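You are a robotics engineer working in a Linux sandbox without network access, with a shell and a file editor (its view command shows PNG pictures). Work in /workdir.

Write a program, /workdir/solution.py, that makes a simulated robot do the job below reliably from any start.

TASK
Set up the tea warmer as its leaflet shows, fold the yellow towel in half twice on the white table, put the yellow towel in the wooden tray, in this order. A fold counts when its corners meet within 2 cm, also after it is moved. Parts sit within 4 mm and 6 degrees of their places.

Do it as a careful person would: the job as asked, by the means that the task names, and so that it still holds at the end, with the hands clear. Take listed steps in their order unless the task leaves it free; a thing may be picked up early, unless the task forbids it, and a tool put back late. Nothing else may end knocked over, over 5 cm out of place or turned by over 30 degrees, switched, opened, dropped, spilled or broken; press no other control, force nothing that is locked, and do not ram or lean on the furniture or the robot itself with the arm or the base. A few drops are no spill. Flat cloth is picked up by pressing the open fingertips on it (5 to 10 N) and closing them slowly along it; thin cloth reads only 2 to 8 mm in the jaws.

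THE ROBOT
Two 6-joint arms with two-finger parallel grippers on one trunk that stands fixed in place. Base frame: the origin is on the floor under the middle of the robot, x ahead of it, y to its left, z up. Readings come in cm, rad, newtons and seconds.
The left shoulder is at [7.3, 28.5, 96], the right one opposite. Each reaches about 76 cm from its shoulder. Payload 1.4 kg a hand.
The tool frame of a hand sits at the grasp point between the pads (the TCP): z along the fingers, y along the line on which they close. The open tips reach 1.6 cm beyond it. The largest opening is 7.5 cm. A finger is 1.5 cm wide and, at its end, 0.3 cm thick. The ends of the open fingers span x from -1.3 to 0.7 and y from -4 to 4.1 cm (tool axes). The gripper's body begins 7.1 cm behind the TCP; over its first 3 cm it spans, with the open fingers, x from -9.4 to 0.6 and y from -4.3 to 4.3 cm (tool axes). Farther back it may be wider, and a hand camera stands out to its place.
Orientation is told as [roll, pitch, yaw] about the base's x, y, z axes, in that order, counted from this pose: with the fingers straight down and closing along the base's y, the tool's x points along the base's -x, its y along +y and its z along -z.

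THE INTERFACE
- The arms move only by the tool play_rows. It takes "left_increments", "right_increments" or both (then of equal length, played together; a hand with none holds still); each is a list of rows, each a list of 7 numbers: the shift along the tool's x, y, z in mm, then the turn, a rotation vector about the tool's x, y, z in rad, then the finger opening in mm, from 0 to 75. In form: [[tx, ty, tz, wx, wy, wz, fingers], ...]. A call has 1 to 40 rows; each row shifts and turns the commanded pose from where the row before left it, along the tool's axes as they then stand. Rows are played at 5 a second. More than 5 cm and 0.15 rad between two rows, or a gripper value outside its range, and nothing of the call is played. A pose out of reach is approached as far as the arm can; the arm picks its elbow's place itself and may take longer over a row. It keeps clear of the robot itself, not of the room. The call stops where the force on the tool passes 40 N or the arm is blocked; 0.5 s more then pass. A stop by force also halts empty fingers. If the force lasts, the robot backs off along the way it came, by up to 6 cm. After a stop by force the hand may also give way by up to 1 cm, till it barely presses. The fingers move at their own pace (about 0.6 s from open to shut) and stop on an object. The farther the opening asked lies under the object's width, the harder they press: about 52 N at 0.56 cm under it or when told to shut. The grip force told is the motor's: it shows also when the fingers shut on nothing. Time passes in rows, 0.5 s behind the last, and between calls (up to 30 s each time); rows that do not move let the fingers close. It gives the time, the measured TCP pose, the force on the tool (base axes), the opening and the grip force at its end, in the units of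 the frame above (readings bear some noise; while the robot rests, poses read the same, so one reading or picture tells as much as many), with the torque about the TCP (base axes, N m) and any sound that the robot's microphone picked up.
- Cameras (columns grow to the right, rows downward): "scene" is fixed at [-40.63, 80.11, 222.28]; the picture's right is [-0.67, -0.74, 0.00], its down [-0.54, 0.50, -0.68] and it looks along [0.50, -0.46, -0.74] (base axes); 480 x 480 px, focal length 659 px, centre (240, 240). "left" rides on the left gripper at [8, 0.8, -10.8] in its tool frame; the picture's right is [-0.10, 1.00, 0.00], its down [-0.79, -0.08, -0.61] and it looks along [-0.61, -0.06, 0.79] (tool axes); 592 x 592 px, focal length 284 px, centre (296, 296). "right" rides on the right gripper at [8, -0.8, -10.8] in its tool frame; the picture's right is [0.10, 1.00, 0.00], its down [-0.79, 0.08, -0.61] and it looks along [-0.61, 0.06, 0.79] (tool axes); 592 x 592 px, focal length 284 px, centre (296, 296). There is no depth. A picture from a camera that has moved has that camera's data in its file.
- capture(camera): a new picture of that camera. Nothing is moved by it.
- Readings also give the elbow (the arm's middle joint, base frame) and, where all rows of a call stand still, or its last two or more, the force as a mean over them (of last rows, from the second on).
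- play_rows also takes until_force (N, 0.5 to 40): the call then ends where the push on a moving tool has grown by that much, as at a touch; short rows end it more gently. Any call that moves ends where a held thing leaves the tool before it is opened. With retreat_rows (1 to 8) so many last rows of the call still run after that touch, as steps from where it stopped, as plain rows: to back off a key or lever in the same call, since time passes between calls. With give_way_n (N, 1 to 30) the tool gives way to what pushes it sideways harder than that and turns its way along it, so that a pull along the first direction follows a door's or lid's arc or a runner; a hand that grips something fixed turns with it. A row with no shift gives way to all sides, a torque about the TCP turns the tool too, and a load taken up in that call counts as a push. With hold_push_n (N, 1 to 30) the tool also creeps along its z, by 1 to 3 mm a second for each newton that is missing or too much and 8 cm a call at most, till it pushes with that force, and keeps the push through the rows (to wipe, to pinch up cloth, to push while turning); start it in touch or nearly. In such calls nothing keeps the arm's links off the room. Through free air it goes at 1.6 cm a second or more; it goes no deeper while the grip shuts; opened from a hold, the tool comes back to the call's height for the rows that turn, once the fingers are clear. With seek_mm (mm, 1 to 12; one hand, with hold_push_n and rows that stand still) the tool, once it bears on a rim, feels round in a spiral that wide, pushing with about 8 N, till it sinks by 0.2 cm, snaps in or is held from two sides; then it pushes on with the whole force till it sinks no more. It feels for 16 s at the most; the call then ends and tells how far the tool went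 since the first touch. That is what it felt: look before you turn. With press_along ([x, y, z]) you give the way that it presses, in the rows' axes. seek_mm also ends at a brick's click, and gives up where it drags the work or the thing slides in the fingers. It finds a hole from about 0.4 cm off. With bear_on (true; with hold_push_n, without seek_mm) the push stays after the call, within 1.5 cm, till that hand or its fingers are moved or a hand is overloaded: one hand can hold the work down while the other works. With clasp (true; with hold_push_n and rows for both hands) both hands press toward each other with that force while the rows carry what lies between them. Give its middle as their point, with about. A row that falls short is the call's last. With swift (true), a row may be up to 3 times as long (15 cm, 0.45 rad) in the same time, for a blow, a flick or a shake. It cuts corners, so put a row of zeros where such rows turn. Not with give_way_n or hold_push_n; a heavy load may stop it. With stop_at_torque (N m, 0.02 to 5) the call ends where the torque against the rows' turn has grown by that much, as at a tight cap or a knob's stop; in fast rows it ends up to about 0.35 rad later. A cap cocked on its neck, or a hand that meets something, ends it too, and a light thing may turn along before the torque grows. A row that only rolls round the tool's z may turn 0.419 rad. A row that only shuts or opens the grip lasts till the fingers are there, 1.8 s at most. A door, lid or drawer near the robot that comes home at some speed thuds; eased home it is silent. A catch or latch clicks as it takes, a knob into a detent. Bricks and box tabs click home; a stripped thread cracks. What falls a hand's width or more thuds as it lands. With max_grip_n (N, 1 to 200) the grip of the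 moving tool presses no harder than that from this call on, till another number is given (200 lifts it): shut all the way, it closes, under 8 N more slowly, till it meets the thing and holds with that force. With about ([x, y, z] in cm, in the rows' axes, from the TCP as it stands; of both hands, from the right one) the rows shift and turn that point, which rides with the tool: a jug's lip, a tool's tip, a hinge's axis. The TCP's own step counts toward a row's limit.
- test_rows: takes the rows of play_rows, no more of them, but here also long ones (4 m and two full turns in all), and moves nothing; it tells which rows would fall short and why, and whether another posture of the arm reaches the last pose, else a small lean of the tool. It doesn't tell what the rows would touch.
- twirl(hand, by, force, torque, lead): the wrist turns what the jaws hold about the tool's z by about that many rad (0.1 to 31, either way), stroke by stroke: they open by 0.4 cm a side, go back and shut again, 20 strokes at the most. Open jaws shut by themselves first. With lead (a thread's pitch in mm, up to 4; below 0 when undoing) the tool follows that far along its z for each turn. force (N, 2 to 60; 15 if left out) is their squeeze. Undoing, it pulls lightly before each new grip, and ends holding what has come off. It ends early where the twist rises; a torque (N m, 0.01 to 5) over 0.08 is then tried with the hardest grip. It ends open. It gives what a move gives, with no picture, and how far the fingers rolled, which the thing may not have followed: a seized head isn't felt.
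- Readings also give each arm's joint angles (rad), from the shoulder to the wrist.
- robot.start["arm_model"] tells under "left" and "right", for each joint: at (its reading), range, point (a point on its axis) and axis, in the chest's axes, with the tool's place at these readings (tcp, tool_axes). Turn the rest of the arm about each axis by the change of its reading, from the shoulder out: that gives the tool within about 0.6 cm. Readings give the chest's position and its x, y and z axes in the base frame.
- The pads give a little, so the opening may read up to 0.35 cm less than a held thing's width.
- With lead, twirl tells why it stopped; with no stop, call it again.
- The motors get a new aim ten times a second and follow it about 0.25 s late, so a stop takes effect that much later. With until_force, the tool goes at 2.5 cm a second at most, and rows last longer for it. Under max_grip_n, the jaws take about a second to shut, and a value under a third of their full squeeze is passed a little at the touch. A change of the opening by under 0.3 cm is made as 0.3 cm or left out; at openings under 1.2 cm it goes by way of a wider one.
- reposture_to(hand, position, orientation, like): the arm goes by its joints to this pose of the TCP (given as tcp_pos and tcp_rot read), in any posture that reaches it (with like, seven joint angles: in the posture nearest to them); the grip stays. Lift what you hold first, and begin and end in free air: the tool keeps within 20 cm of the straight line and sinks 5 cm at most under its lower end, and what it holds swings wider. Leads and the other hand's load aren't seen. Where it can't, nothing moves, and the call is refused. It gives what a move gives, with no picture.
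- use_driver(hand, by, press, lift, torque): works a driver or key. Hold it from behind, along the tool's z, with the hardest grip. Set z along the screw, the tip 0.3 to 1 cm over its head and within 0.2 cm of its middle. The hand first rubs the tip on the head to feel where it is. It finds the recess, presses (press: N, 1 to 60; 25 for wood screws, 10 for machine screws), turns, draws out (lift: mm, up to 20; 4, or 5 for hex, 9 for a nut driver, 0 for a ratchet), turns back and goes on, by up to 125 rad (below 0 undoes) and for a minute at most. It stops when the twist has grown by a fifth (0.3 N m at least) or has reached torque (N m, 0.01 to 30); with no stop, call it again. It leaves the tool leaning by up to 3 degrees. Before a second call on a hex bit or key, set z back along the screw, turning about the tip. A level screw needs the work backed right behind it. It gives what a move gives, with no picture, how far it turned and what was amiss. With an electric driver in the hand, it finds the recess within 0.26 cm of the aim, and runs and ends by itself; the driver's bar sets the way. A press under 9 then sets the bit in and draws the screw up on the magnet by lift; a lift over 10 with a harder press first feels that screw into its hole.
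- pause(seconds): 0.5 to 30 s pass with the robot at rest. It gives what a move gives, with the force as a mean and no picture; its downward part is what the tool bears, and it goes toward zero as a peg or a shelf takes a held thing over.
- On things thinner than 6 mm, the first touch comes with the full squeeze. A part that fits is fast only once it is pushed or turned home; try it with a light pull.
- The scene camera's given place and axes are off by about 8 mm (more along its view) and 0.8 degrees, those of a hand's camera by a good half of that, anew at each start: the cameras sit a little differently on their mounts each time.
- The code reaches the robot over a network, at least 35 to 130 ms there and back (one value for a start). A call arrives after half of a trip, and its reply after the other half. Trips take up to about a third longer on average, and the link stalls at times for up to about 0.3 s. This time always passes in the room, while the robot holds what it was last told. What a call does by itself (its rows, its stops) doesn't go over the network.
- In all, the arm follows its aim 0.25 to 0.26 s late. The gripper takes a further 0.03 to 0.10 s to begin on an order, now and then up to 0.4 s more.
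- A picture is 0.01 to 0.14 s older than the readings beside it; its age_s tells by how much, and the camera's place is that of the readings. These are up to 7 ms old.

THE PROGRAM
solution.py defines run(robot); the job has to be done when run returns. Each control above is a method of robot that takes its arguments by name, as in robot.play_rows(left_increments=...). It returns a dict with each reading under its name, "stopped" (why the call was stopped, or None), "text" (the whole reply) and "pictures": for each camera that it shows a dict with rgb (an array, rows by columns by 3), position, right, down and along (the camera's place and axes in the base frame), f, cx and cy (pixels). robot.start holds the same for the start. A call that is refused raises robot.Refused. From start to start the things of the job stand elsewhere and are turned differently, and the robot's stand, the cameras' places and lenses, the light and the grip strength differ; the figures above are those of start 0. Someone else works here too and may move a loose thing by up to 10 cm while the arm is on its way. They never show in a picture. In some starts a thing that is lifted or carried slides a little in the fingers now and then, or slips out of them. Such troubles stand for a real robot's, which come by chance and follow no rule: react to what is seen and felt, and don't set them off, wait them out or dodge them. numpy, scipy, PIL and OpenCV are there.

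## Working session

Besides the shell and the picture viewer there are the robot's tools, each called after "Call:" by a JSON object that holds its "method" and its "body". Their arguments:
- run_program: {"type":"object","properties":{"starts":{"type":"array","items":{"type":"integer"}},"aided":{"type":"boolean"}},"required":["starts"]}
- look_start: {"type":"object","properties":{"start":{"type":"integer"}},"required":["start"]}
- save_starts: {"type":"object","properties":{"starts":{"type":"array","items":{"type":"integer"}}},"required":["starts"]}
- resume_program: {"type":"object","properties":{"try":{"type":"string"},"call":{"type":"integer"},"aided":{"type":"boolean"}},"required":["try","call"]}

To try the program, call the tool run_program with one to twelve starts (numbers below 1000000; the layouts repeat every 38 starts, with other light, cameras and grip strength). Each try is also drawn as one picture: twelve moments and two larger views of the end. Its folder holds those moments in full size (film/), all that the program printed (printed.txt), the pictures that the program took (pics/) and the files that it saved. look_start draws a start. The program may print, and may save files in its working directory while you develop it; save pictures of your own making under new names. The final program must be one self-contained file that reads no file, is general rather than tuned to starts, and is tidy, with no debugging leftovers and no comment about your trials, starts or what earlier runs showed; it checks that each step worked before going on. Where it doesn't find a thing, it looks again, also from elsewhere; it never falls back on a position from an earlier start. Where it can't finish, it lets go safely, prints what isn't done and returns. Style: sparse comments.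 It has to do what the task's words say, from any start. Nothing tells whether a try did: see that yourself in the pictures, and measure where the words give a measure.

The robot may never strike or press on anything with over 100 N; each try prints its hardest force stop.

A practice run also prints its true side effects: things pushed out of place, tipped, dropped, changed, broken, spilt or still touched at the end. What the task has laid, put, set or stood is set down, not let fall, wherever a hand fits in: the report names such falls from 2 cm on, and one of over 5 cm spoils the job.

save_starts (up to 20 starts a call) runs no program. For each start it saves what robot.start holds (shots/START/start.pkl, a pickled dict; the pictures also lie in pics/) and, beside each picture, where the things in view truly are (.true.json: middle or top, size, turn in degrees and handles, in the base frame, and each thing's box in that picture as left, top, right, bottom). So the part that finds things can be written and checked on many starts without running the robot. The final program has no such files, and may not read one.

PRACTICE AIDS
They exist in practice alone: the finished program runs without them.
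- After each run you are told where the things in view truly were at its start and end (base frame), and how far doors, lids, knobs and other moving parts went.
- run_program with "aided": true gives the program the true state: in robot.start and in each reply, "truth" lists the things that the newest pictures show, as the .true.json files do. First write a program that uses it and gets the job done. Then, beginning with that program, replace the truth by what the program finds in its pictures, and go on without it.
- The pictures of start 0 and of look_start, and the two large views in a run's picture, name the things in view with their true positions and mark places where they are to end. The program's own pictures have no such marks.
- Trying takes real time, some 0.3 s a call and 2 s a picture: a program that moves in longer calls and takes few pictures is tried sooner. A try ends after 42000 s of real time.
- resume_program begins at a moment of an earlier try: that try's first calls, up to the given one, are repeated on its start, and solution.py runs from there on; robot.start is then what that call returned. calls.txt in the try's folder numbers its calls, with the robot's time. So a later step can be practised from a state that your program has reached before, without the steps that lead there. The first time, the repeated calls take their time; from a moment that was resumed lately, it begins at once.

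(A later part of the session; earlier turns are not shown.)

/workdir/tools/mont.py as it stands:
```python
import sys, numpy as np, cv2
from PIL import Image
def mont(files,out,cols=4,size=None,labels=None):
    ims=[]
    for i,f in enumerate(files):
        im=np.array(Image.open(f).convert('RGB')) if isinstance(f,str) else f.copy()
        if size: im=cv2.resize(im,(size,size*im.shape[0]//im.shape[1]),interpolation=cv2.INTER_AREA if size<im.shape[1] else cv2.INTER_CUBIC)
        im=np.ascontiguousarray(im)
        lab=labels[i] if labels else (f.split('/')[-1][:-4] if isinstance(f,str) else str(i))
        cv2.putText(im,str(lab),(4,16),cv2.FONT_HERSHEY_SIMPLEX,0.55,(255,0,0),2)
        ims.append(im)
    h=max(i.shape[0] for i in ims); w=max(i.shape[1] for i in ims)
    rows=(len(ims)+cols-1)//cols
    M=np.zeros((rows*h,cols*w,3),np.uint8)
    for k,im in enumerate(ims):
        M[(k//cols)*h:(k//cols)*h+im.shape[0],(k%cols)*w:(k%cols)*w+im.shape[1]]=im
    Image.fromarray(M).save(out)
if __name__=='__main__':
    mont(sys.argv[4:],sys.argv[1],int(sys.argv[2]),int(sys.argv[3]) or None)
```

View /workdir/view/scenes0.png

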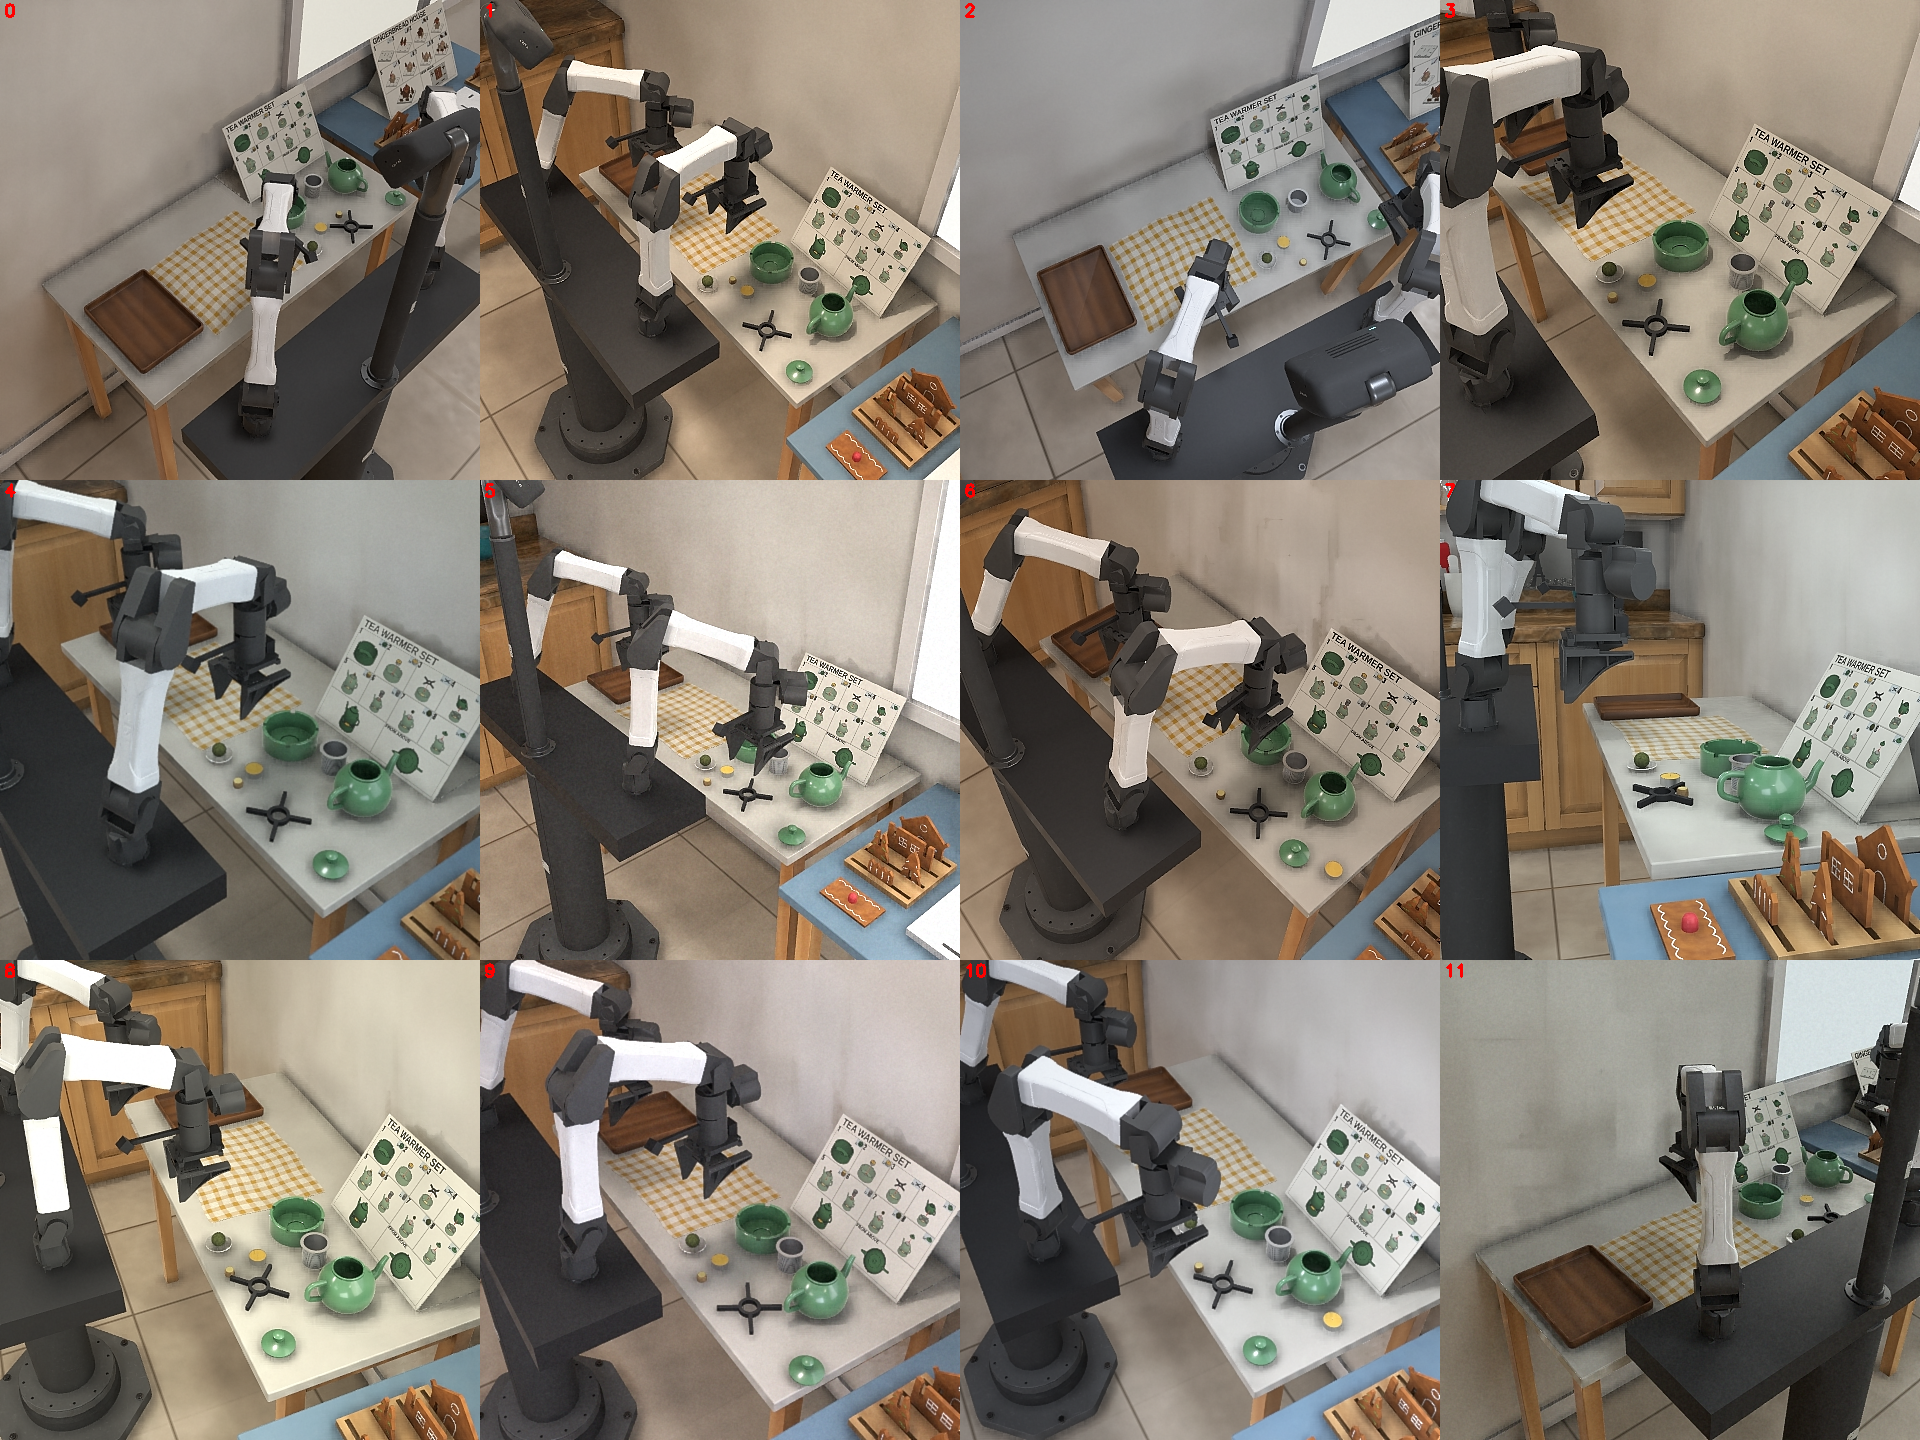

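View /workdir/view/scenes1.png

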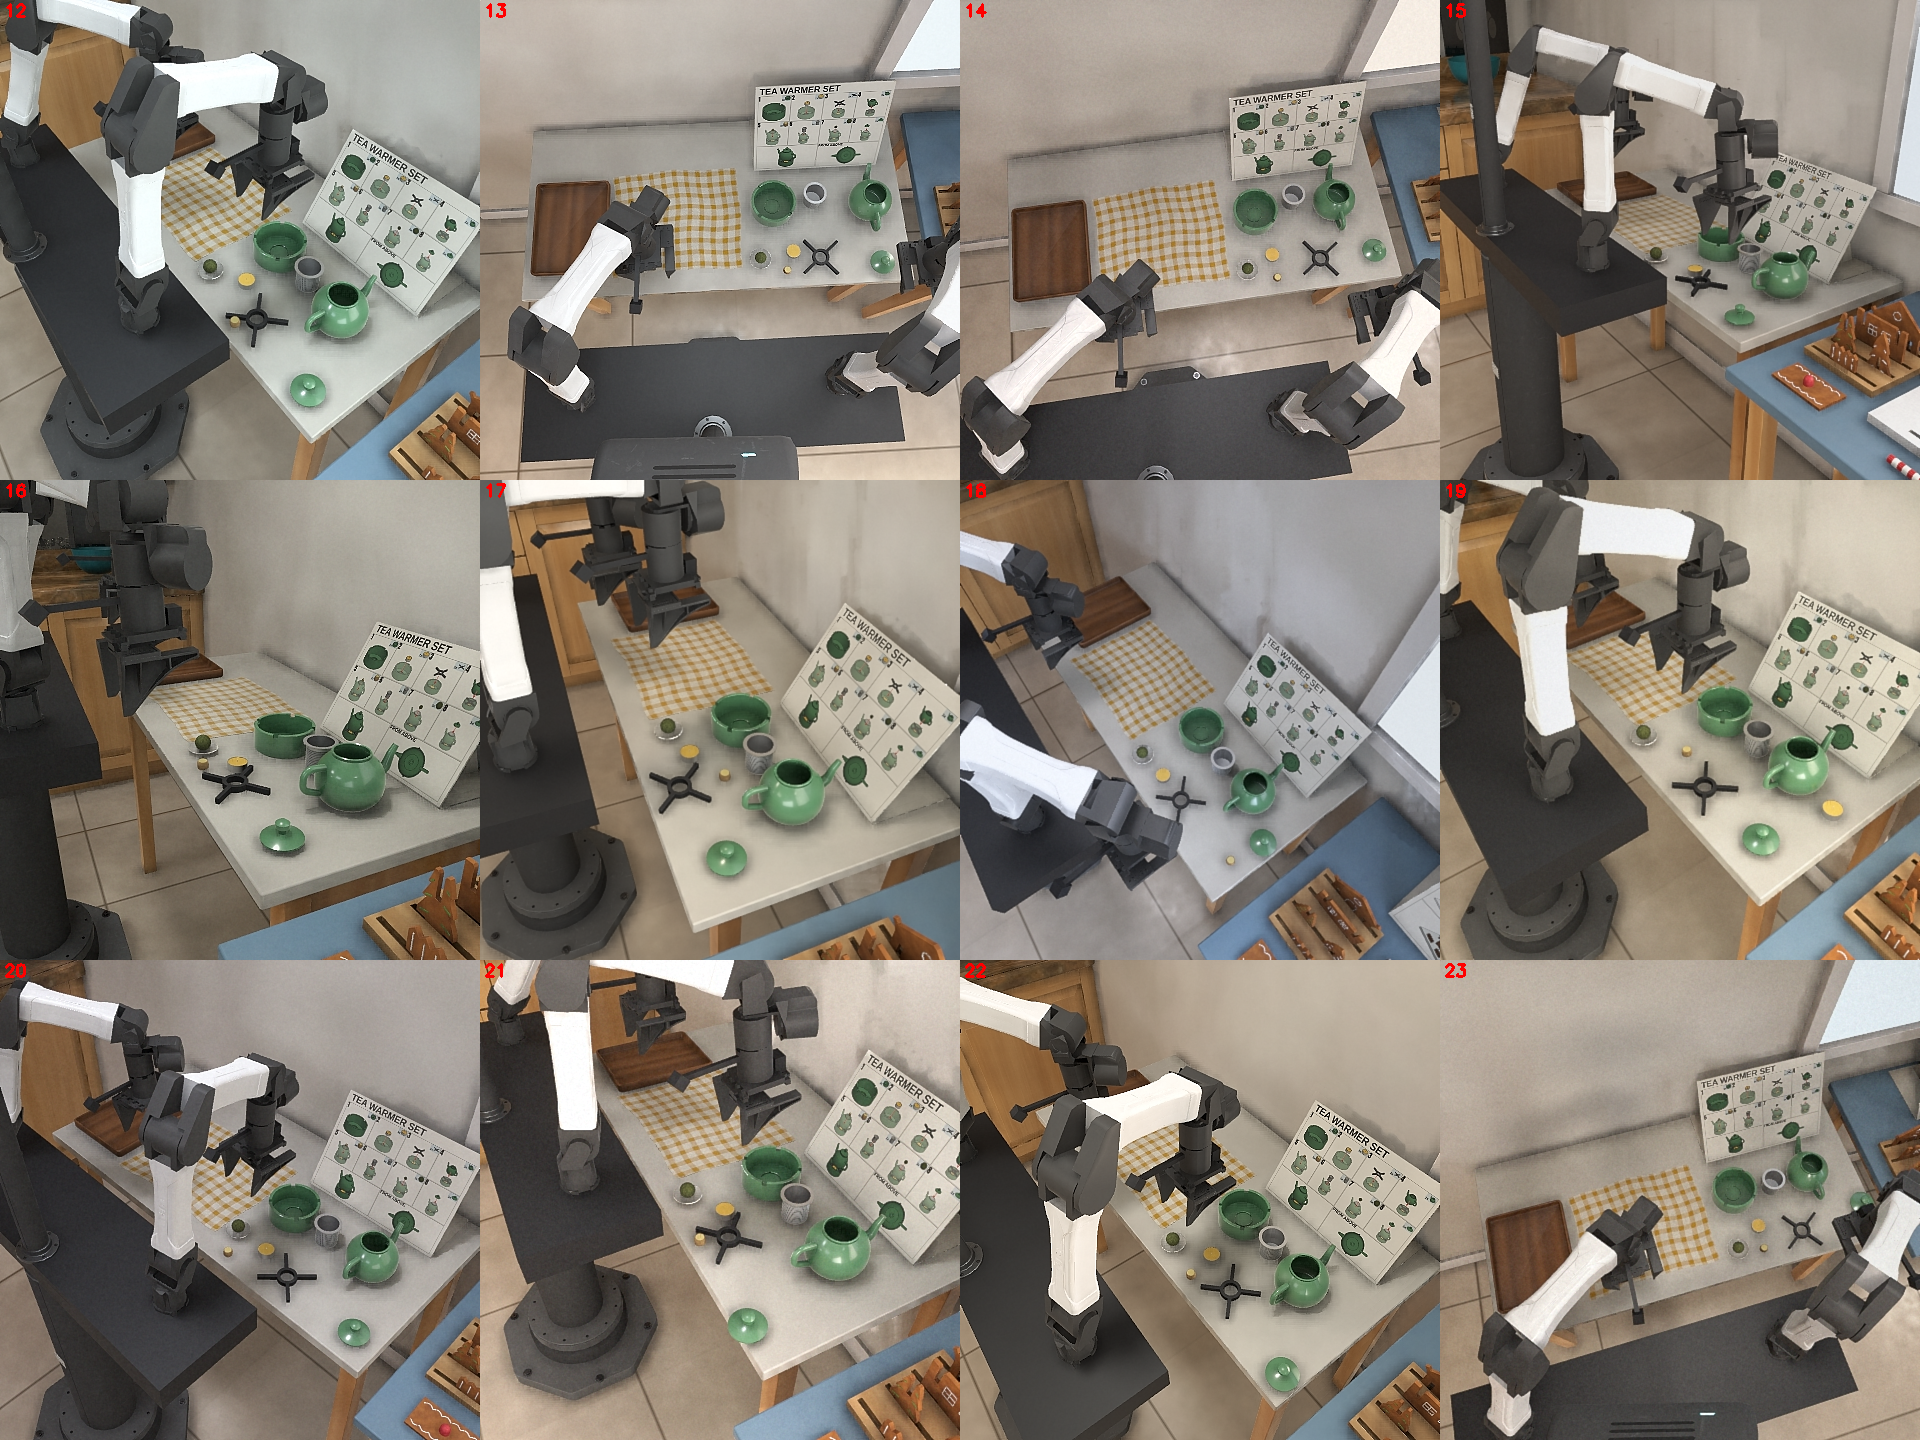

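View /workdir/view/scenes2.png

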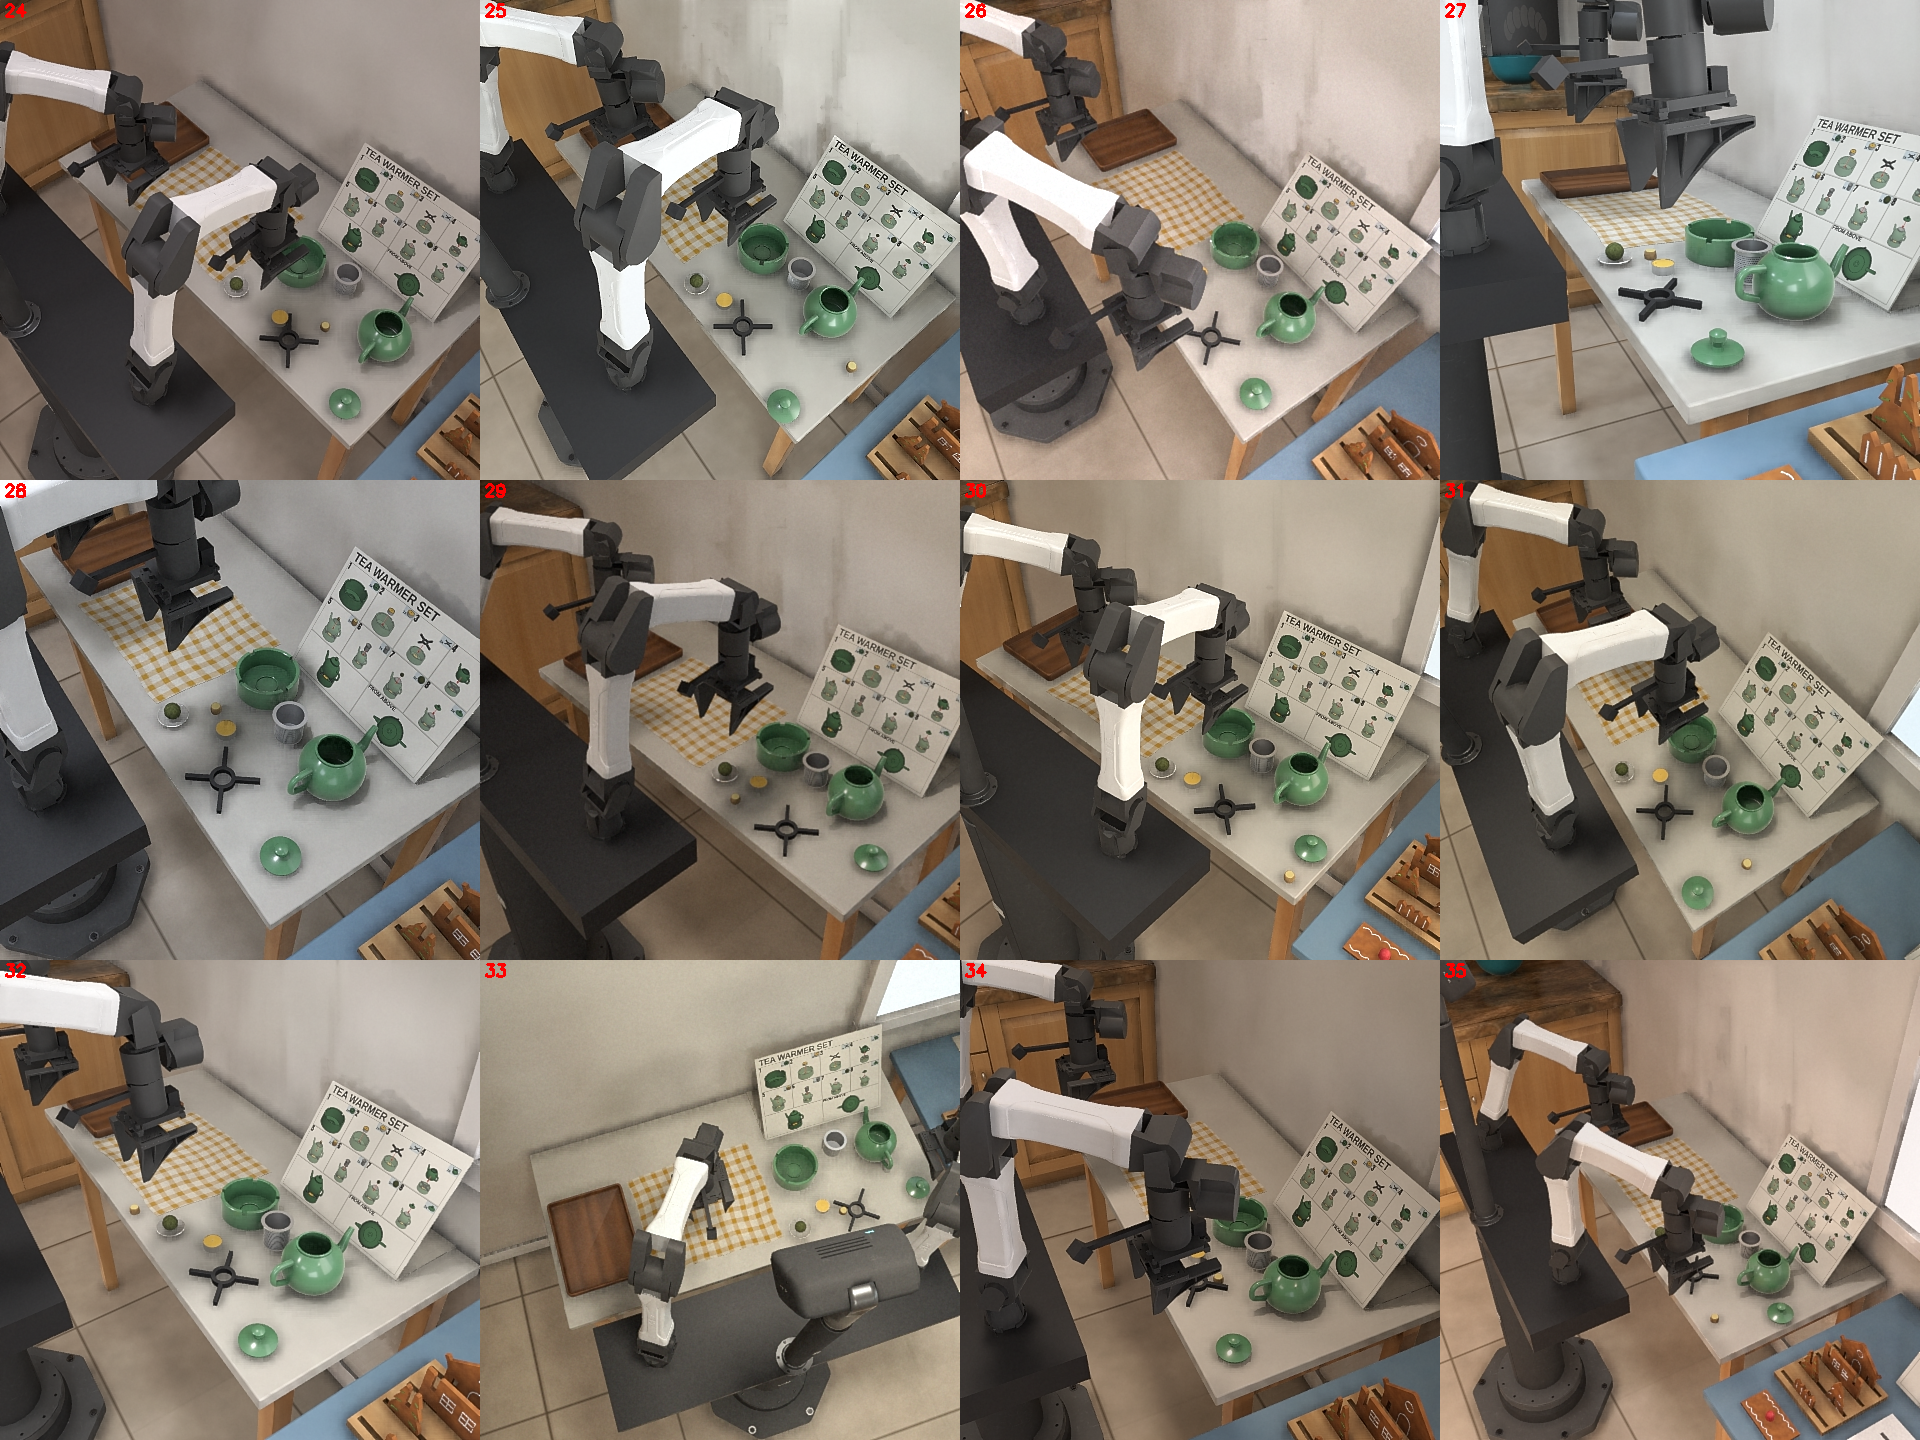

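```bash
cd /workdir && mkdir -p dev && cat > dev/lib0.py <<'E'
import numpy as np, time, pickle, os
from scipy.spatial.transform import Rotation as Rot
R0=np.diag([-1.,1.,-1.])
def rpy2R(r): return Rot.from_euler('xyz',r).as_matrix()@R0
def R2rpy(R): return Rot.from_matrix(R@R0).as_euler('xyz')
def down(yaw=0,pitch=0,roll=0): return rpy2R(np.radians([roll,pitch,yaw]))
class Bot:
    def __init__(s,robot):
        s.r=robot; s.last=robot.start; s.cmd={}; s.w={}; s.log=[]
        for h in('left','right'):
            s.cmd[h]=s.pose(h); s.w[h]=75.
    def pose(s,h): return np.array(s.last[h+'_tcp_pos'],float),rpy2R(s.last[h+'_tcp_rot'])
    def rows(s,h,p,R,w=None,v=3.,wv=.12,nmin=1):
        p0,Ra=s.cmd[h]; p=np.array(p,float)
        rv=Rot.from_matrix(Ra.T@R).as_rotvec()
        n=int(max(nmin,np.ceil(np.linalg.norm(p-p0)/v),np.ceil(np.linalg.norm(rv)/wv)))
        if w is not None: s.w[h]=w
        out=[];Rc=Ra
        for i in range(n):
            out.append([float(x) for x in [*(Rc.T@(p-p0)/n*10),*(rv/n),s.w[h]]])
            Rc=Rc@Rot.from_rotvec(rv/n).as_matrix()
        s.cmd[h]=(p,R); return out
    def move(s,h,p,R=None,w=None,v=3.,wv=.12,nmin=1,**k):
        if R is None:R=s.cmd[h][1]
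        rows=s.rows(h,p,R,w,v,wv,nmin)
        for i in range(0,len(rows),40):
            t=time.time()
            s.last=s.r.play_rows(**{h+'_increments':rows[i:i+40]},**k)
            pm,Rm=s.pose(h)
            print(h,'cmd',np.round(p,2),'err',np.round(pm-p,2),'rot',np.round(np.degrees(Rot.from_matrix(Rm@R.T).as_rotvec()),1),'F',s.last[h+'_force'],'w',s.last[h+'_width'],'q',s.last[h+'_joint angles'],s.last['stopped'],list(s.last.get('pictures',{})),'t',s.last['clock'],round(time.time()-t,1))
        return s.last
    def cap(s,c):
        r=s.r.capture(camera=c); s.log.append((c,r,dict(s.last))); return r
    def save(s): pickle.dump(s.log,open('log.pkl','wb'))
E
cat dev/lib0.py > solution.py; cat >> solution.py <<'E'
def run(robot):
    b=Bot(robot)
    print(os.getcwd(), robot.start.keys())
    b.move('right',[35,-38,100],down(0,-30))
    print(b.last['text']); print(b.last.keys())
    r=b.cap('right'); print(r['text']); print(r.keys())
    b.move('right',[52,-38,102],down(0,-55)); b.cap('right')
    for y in (-30,-38,-46):
        b.move('right',[60,y,103],down(0,-55)); b.cap('right')
        b.move('right',[58,y,96],down(0,-55)); b.cap('right')
    b.move('right',[45,-30,100],down(0,0)); b.cap('right'); b.cap('scene')
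    b.save()
E
```

```text
(no output)
```

Call:
{"method": "run_program", "body": {"starts": [17], "aided": true}}

```text
start 17: the program ran to its end; ended at 14 s after 19 calls; force stops 0; side effects: none; picture: runs/004_start17/film.png
truly, at the start (base frame, cm): green tea warmer middle [49.0, -24.5, 76.5], turned -45.0 degrees; tealight middle [36.2, -28.6, 74.8], turned -100.0 degrees; cross grate middle [31.8, -36.2, 74.6], turned -49.0 degrees; green teapot middle [48.9, -47.0, 78.4], turned 180.0 degrees; ginger piece middle [40.6, -36.6, 74.8], turned -94.0 degrees; steel infuser middle [48.0, -35.9, 77.0], turned -90.0 degrees; blooming tea ball middle [34.3, -20.2, 76.0], turned -91.0 degrees; green teapot lid middle [34.2, -53.6, 75.9], turned -82.0 degrees; yellow towel middle [46.5, 2.9, 74.1], its own corners [[30.4, 21.2, 74.2], [31.6, -15.0, 74.3], [61.7, -14.9, 74.1], [60.5, 21.4, 74.1]], 100% lying open; white table top [51.5, -8.0, 74.0], turned -90.0 degrees; towel tray top [49.0, 33.2, 74.5], turned 2.0 degrees; little dish middle [34.3, -20.2, 74.6], turned -91.0 degrees; wooden tray middle [49.0, 33.2, 75.2], turned 2.0 degrees; teapot leaflet middle [68.9, -38.0, 85.4], turned -90.0 degrees
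truly, at the end (base frame, cm): green tea warmer middle [49.0, -24.5, 76.5], turned -45.0 degrees; tealight middle [36.2, -28.6, 74.8], turned -100.0 degrees; cross grate middle [31.8, -36.2, 74.6], turned -49.0 degrees; green teapot middle [48.9, -47.0, 78.4], turned 180.0 degrees; ginger piece middle [40.6, -36.6, 74.8], turned -94.0 degrees; steel infuser middle [48.0, -35.9, 77.0], turned -90.0 degrees; blooming tea ball middle [34.3, -20.2, 76.0], turned -91.0 degrees; green teapot lid middle [34.2, -53.6, 75.9], turned -82.0 degrees; yellow towel middle [46.5, 2.9, 74.1], its own corners [[30.4, 21.2, 74.2], [31.6, -15.0, 74.3], [61.7, -14.9, 74.1], [60.5, 21.4, 74.1]], 100% lying open; white table top [51.5, -8.0, 74.0], turned -90.0 degrees; towel tray top [49.0, 33.2, 74.5], turned 2.0 degrees; teapot leaflet middle [68.9, -38.0, 85.4], turned -90.0 degrees; little dish middle [34.3, -20.2, 74.6], turned -91.0 degrees; wooden tray middle [49.0, 33.2, 75.2], turned 2.0 degrees
0.0, -0.003, -0.002]
left_force: [0.3, -0.1, 0.1]
left_wrist_torque: [-0.03, -0.01, -0.01]
left_width: 7.49
left_finger_force: 0.0
left_joint angles: [0.796, 0.349, 0.0, 1.459, 1.33, 1.574, 0.794]
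left_elbow: [13.69, 22.11, 120.78]
right_tcp_pos: [34.98, -38.04, 100.04]
right_tcp_rot: [-0.007, -0.52, 0.0]
right_force: [2.4, -0.8, 1.1]
right_wrist_torque: [0.0, 0.03, -0.01]
right_width: 7.49
right_finger_force: 0.0
right_joint angles: [-0.312, -0.188, 0.0, 1.951, 0.878, 1.422, -0.274]
right_elbow: [3.2, -29.11, 121.9]
right joints allow a turn about the tool's z of: [2.443, -1.745]
chest position: [0.0, 0.01, 95.99]
chest axes: [[1.0, 0.0, 0.0], [0.0, 1.0, 0.0], [0.0, 0.0, 1.0]]
dict_keys(['stopped', 'text', 'clock', 'left_tcp_pos', 'left_tcp_rot', 'left_force', 'left_wrist_torque', 'left_width', 'left_finger_force', 'left_joint angles', 'left_elbow', 'right_tcp_pos', 'right_tcp_rot', 'right_force', 'right_wrist_torque', 'right_width', 'right_finger_force', 'right_joint angles', 'right_elbow', "right joints allow a turn about the tool's z of", 'chest position', 'chest axes', 'truth', 'pictures'])
taken
dict_keys(['stopped', 'text', 'taken', 'truth', 'pictures'])
right cmd [ 52 -38 102] err [-0.22 -0.11  0.01] rot [-0.3  0.1 -0.1] F [-0.2, 0.1, -0.4] w 7.49 q [-0.227, 0.096, 0.0, 1.824, 0.276, 1.391, -0.134] None [] t 3.5 1.0
right cmd [ 60 -30 103] err [-0.18 -0.06  0.11] rot [-0.2 -0.2 -0. ] F [-2.6, -0.1, 0.0] w 7.49 q [0.0, 0.363, 0.0, 1.457, 0.358, 1.573, -0.003] None [] t 4.9 0.8
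right cmd [ 58 -30  96] err [-0.04 -0.02 -0.2 ] rot [-0.2  0.3  0.1] F [2.3, -0.6, 0.0] w 7.49 q [0.0, 0.342, 0.0, 1.775, 0.072, 1.573, -0.003] None [] t 6.1 0.7
right cmd [ 60 -38 103] err [-0.09  0.05  0.09] rot [-0.2 -0.1 -0.2] F [-2.6, -0.3, -0.8] w 7.49 q [-0.182, 0.398, 0.0, 1.407, 0.38, 1.426, -0.106] None [] t 7.5 0.8
right cmd [ 58 -38  96] err [-0.04  0.06 -0.17] rot [-0.1  0.3 -0.2] F [2.5, -0.4, 0.9] w 7.49 q [-0.19, 0.368, 0.0, 1.733, 0.093, 1.419, -0.112] None [] t 8.7 0.7
right cmd [ 60 -46 103] err [-0.11  0.07  0.09] rot [-0.2 -0.1 -0.2] F [-3.9, 2.2, -1.6] w 7.49 q [-0.354, 0.492, 0.0, 1.264, 0.454, 1.288, -0.209] None [] t 10.1 0.8
right cmd [ 58 -46  96] err [-0.01  0.11 -0.24] rot [ 0.   0.4 -0.1] F [0.4, 0.0, -0.3] w 7.49 q [-0.37, 0.456, 0.0, 1.607, 0.159, 1.274, -0.218] None [] t 11.2 0.7
right cmd [ 45 -30 100] err [ 0.85 -1.34 -0.26] rot [ 0.4 -4.9  0.2] F [-0.2, -0.6, -0.4] w 7.49 q [-0.033, 0.651, 0.0, 0.878, 1.529, 1.56, -0.037] None [] t 13.4 1.2
```

```bash
cd /workdir && ls -la runs/004_start17 runs/004_start17/pics; head -c 1500 runs/004_start17/printed.txt; cat runs/004_start17/calls.txt | head -30; python3 tools/mont.py view/a.png 3 0 runs/004_start17/pics/*_right.png
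```

```text
runs/004_start17:
total 10868
drwxr-xr-x 4 agent agent     4096 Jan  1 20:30 .
drwxr-xr-x 4 agent agent     4096 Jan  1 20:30 ..
-rw-r--r-- 1 agent agent      339 Jan  1  1970 calls.txt
drwxr-xr-x 2 agent agent     4096 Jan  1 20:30 film
-rw-r--r-- 1 agent agent   878712 Jan  1  1970 film.png
-rw-r--r-- 1 agent agent 10217649 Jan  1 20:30 log.pkl
drwxr-xr-x 2 agent agent     4096 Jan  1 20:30 pics
-rw-r--r-- 1 agent agent     3141 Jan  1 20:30 printed.txt
-rw-r--r-- 1 agent agent     2355 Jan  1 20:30 solution.py

runs/004_start17/pics:
total 6636
drwxr-xr-x 2 agent agent   4096 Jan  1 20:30 .
drwxr-xr-x 4 agent agent   4096 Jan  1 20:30 ..
-rw-r--r-- 1 agent agent    197 Jan  1  1970 000_left.json
-rw-r--r-- 1 agent agent 460700 Jan  1  1970 000_left.png
-rw-r--r-- 1 agent agent    198 Jan  1  1970 000_right.json
-rw-r--r-- 1 agent agent 569624 Jan  1  1970 000_right.png
-rw-r--r-- 1 agent agent    195 Jan  1  1970 000_scene.json
-rw-r--r-- 1 agent agent 307307 Jan  1  1970 000_scene.png
-rw-r--r-- 1 agent agent    197 Jan  1  1970 002_right.json
-rw-r--r-- 1 agent agent 569567 Jan  1  1970 002_right.png
-rw-r--r-- 1 agent agent    198 Jan  1  1970 004_right.json
-rw-r--r-- 1 agent agent 556630 Jan  1  1970 004_right.png
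-rw-r--r-- 1 agent agent    198 Jan  1  1970 006_right.json
-rw-r--r-- 1 agent agent 553378 Jan  1  1970 006_right.png
-rw-r--r-- 1 agent agent    196 Jan  1  1970 009_right.json
-rw-r--r-- 1 agent agent 565491 Jan  1  1970 009_right.png
-rw-r--r-- 1 agent agent    197 Jan  1  1970 011_right.json
-rw-r--r-- 1 agent agent 556939 Jan  1  1970 011_right.png
-rw-r--r-- 1 agent agent    196 Jan  1  1970 013_right.json
-rw-r--r-- 1 agent agent 564148 Jan  1  1970 013_right.png
-rw-r--r-- 1 agent agent    196 Jan  1  1970 015_right.json
-rw-r--r-- 1 agent agent 555523 Jan  1  1970 015_right.png
-rw-r--r-- 1 agent agent    196 Jan  1  1970 018_right.json
-rw-r--r-- 1 agent agent 560647 Jan  1  1970 018_right.png
-rw-r--r-- 1 agent agent    197 Jan  1  1970 020_right.json
-rw-r--r-- 1 agent agent 573917 Jan  1  1970 020_right.png
-rw-r--r-- 1 agent agent    195 Jan  1  1970 021_scene.json
-rw-r--r-- 1 agent agent 310936 Jan  1  1970 021_scene.png
/workdir/runs/004_start17 dict_keys(['stopped', 'text', 'clock', 'left_tcp_pos', 'left_tcp_rot', 'left_force', 'left_wrist_torque', 'left_width', 'left_finger_force', 'left_joint angles', 'left_elbow', 'right_tcp_pos', 'right_tcp_rot', 'right_force', 'right_wrist_torque', 'right_width', 'right_finger_force', 'right_joint angles', 'right_elbow', 'chest position', 'chest axes', 'truth', 'pictures', 'arm_model'])
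right cmd [ 35 -38 100] err [-0.02 -0.04  0.04] rot [-0.3  0.2 -0.2] F [2.4, -0.8, 1.1] w 7.49 q [-0.312, -0.188, 0.0, 1.951, 0.878, 1.422, -0.274] None [] t 1.8 1.0
clock: 1.8
left_tcp_pos: [27.03, 4.08, 96.81]
left_tcp_rot: [0.0, -0.003, -0.002]
left_force: [0.3, -0.1, 0.1]
left_wrist_torque: [-0.03, -0.01, -0.01]
left_width: 7.49
left_finger_force: 0.0
left_joint angles: [0.796, 0.349, 0.0, 1.459, 1.33, 1.574, 0.794]
left_elbow: [13.69, 22.11, 120.78]
right_tcp_pos: [34.98, -38.04, 100.04]
right_tcp_rot: [-0.007, -0.52, 0.0]
right_force: [2.4, -0.8, 1.1]
right_wrist_torque: [0.0, 0.03, -0.01]
right_width: 7.49
right_finger_force: 0.0
right_joint angles: [-0.312, -0.188, 0.0, 1.951, 0.878, 1.422, -0.274]
right_elbow: [3.2, -29.11, 121.9]
right joints allow a turn about the tool's z of: [2.443, -1.745]
chest position: [0.0, 0.01, 95.99]
chest axes: [[1.0, 0.0, 0.0], [0.0, 1.0, 0.0], [0.0, 0.0, 1.0]]
dict_keys(['stopped', 'text', 'clock', 'left_tcp_pos', 'left_tcp_rot', 'left_force', 'left_wrist_torque', 'left_width', 'left_finger_force', 'left_joint angles', 'left_elbo1 1.8 s play_rows
2 1.8 s capture
3 3.5 s play_rows
4 3.6 s capture
5 4.9 s play_rows
6 5.0 s capture
7 6.1 s play_rows
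8 6.2 s capture
9 7.5 s play_rows
10 7.5 s capture
11 8.7 s play_rows
12 8.7 s capture
13 10.1 s play_rows
14 10.1 s capture
15 11.2 s play_rows
16 11.3 s capture
17 13.4 s play_rows
18 13.5 s capture
19 13.5 s capture
```

View /workdir/view/a.png

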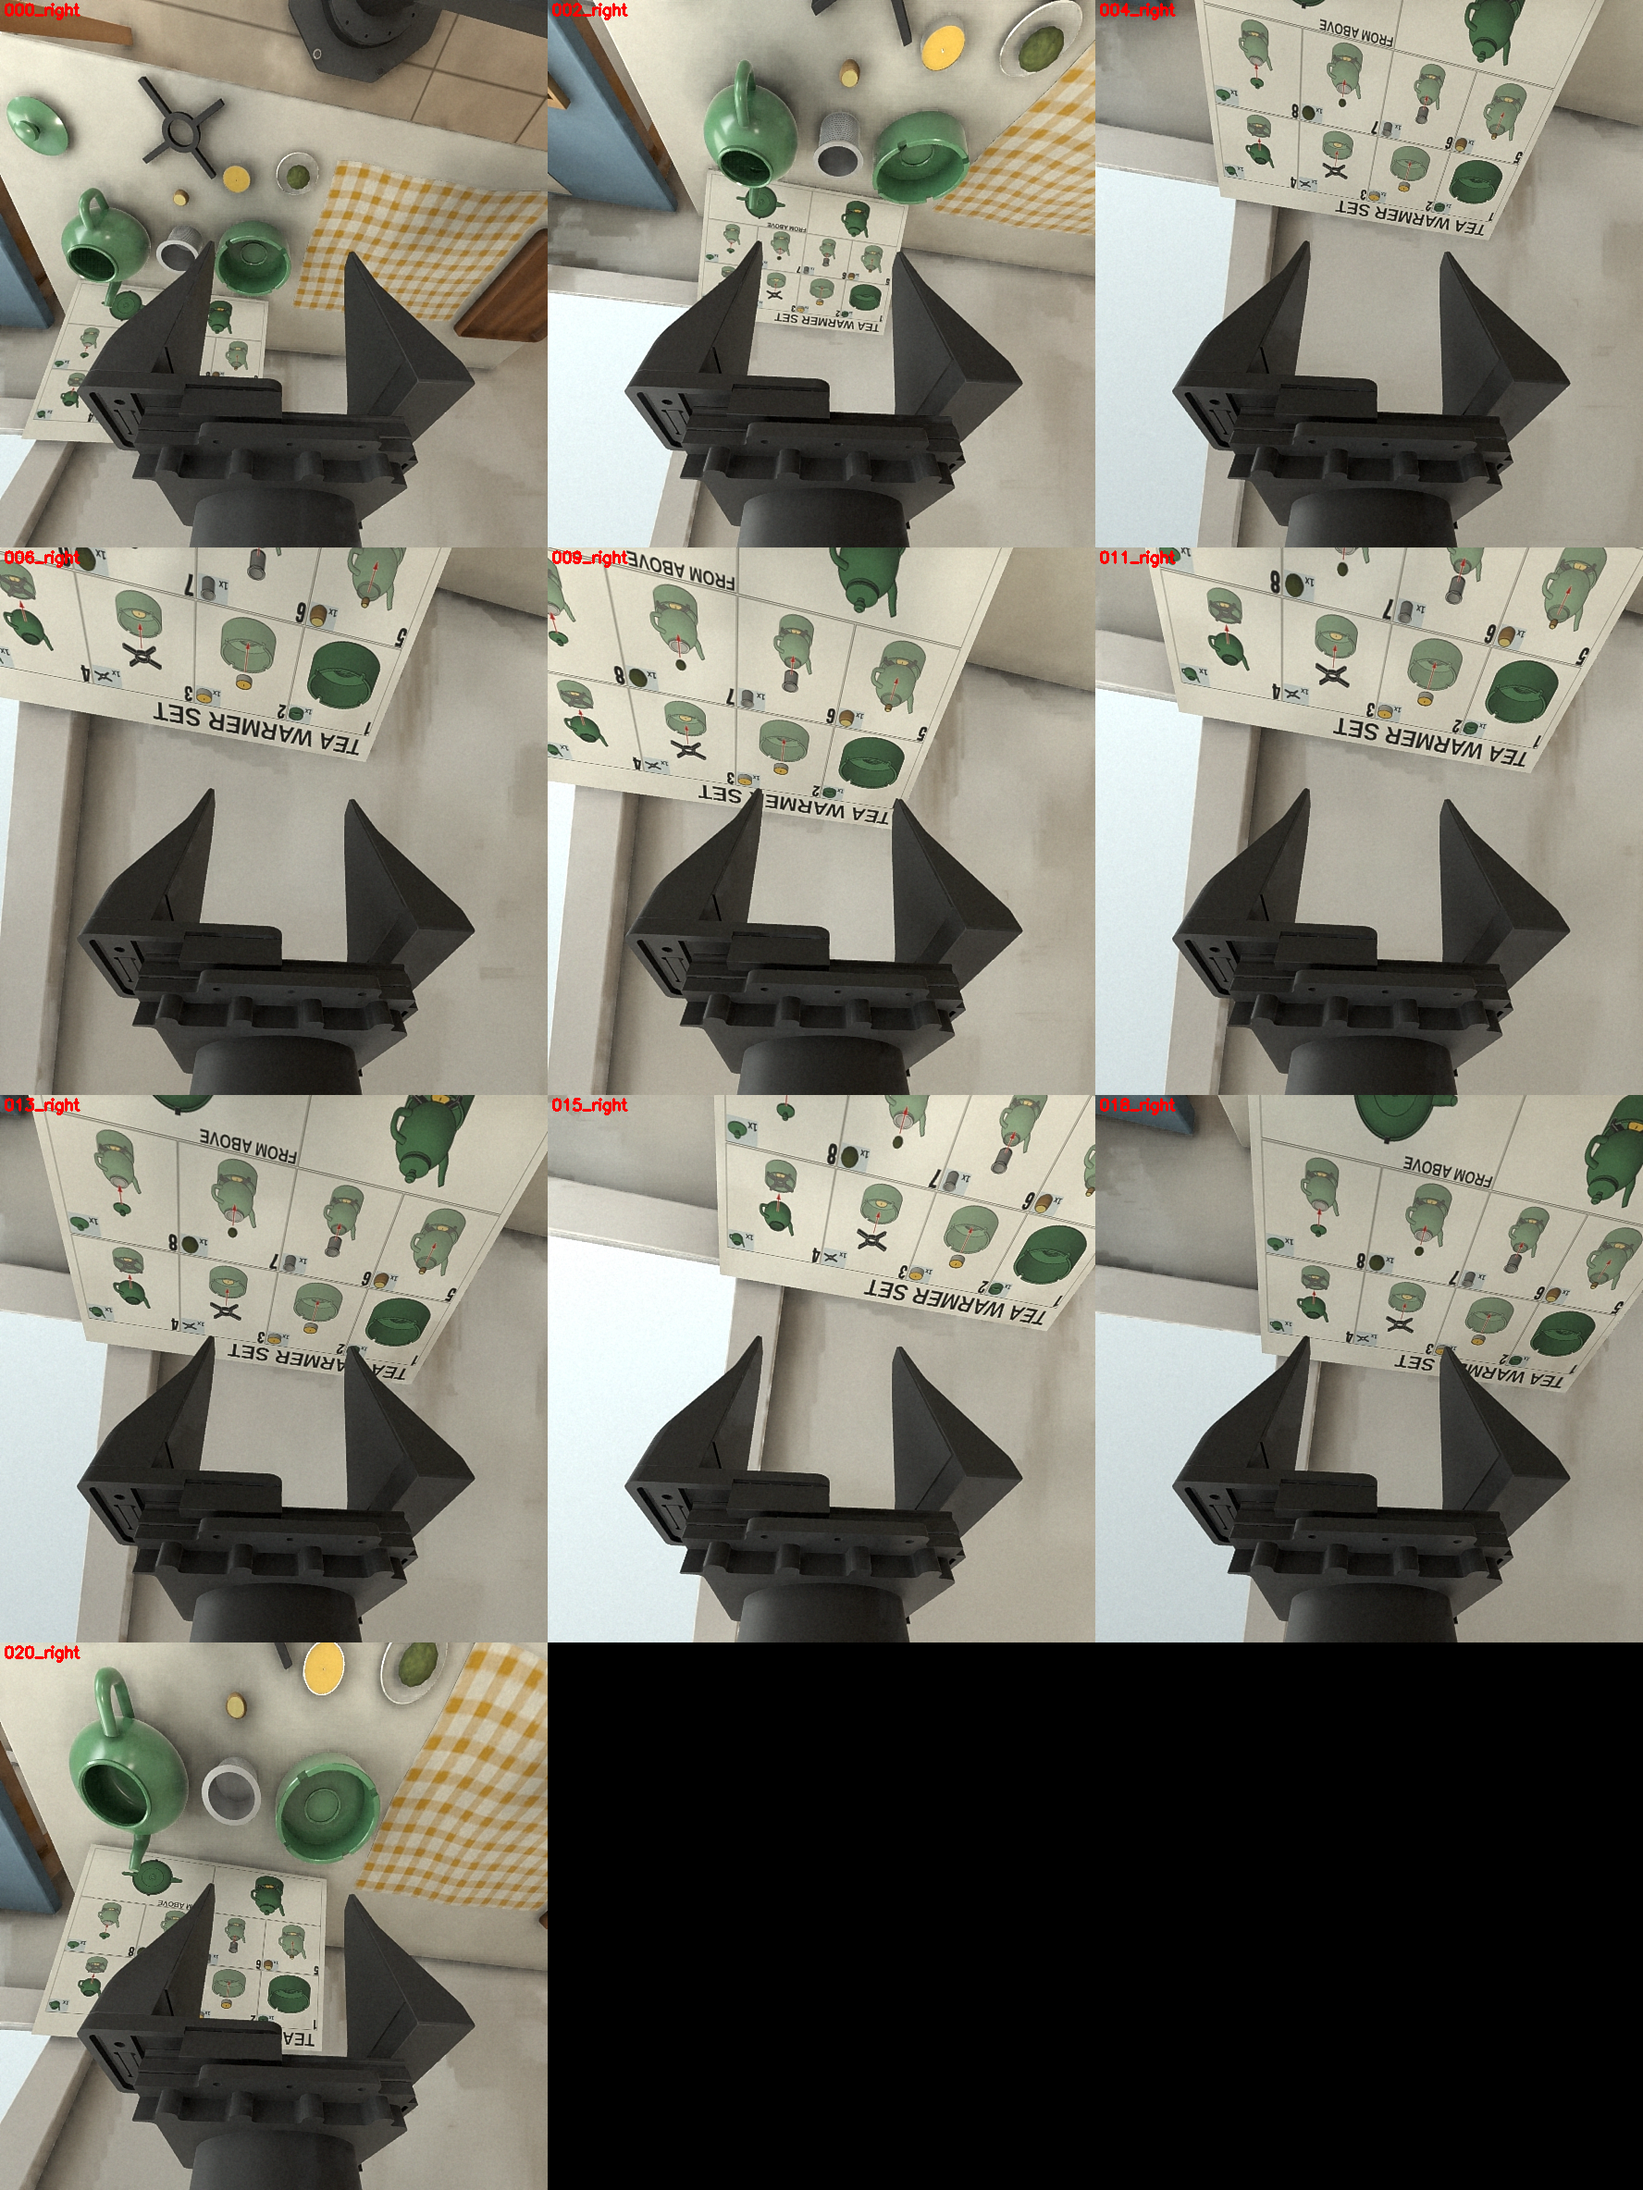

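```bash
cd /workdir && cat dev/lib0.py > solution.py; cat >> solution.py <<'E'
def run(robot):
    b=Bot(robot)
    b.move('right',[45,-38,100],down(0,-25))
    b.move('right',[60,-45,93],down(0,-25)); b.cap('right')
    b.move('right',[62,-45,89],down(0,-25)); b.cap('right')
    b.move('right',[62,-31,88],down(0,-25)); b.cap('right')
    b.move('right',[64,-31,92],down(0,-45)); b.cap('right')
    b.move('right',[64,-45,94],down(0,-45)); b.cap('right')
    b.move('right',[50,-24.5,90],down(0,-20)); 
    b.move('right',[49,-24.5,83],down(0,0)); b.cap('right')
    b.move('right',[49,-24.5,83],down(0,-35)); b.cap('right')
    b.move('right',[49,-24.5,83],down(70,-35)); b.cap('right')
    b.move('right',[49,-24.5,83],down(-70,-35)); b.cap('right')
    b.move('right',[49,-24.5,88],down(0,0));
    b.move('right',[49,-36,86],down(0,0)); b.cap('right')
    b.move('right',[49,-47,87],down(0,0)); b.cap('right')
    b.move('right',[34,-53.6,87],down(0,0));
    b.move('right',[34,-53.6,81],down(0,0)); b.cap('right')
    b.move('right',[32,-36,81],down(0,0)); b.cap('right')
    b.move('right',[35,-24,81],down(0,0)); b.cap('right')
    b.save()
E
```

```text
(no output)
```

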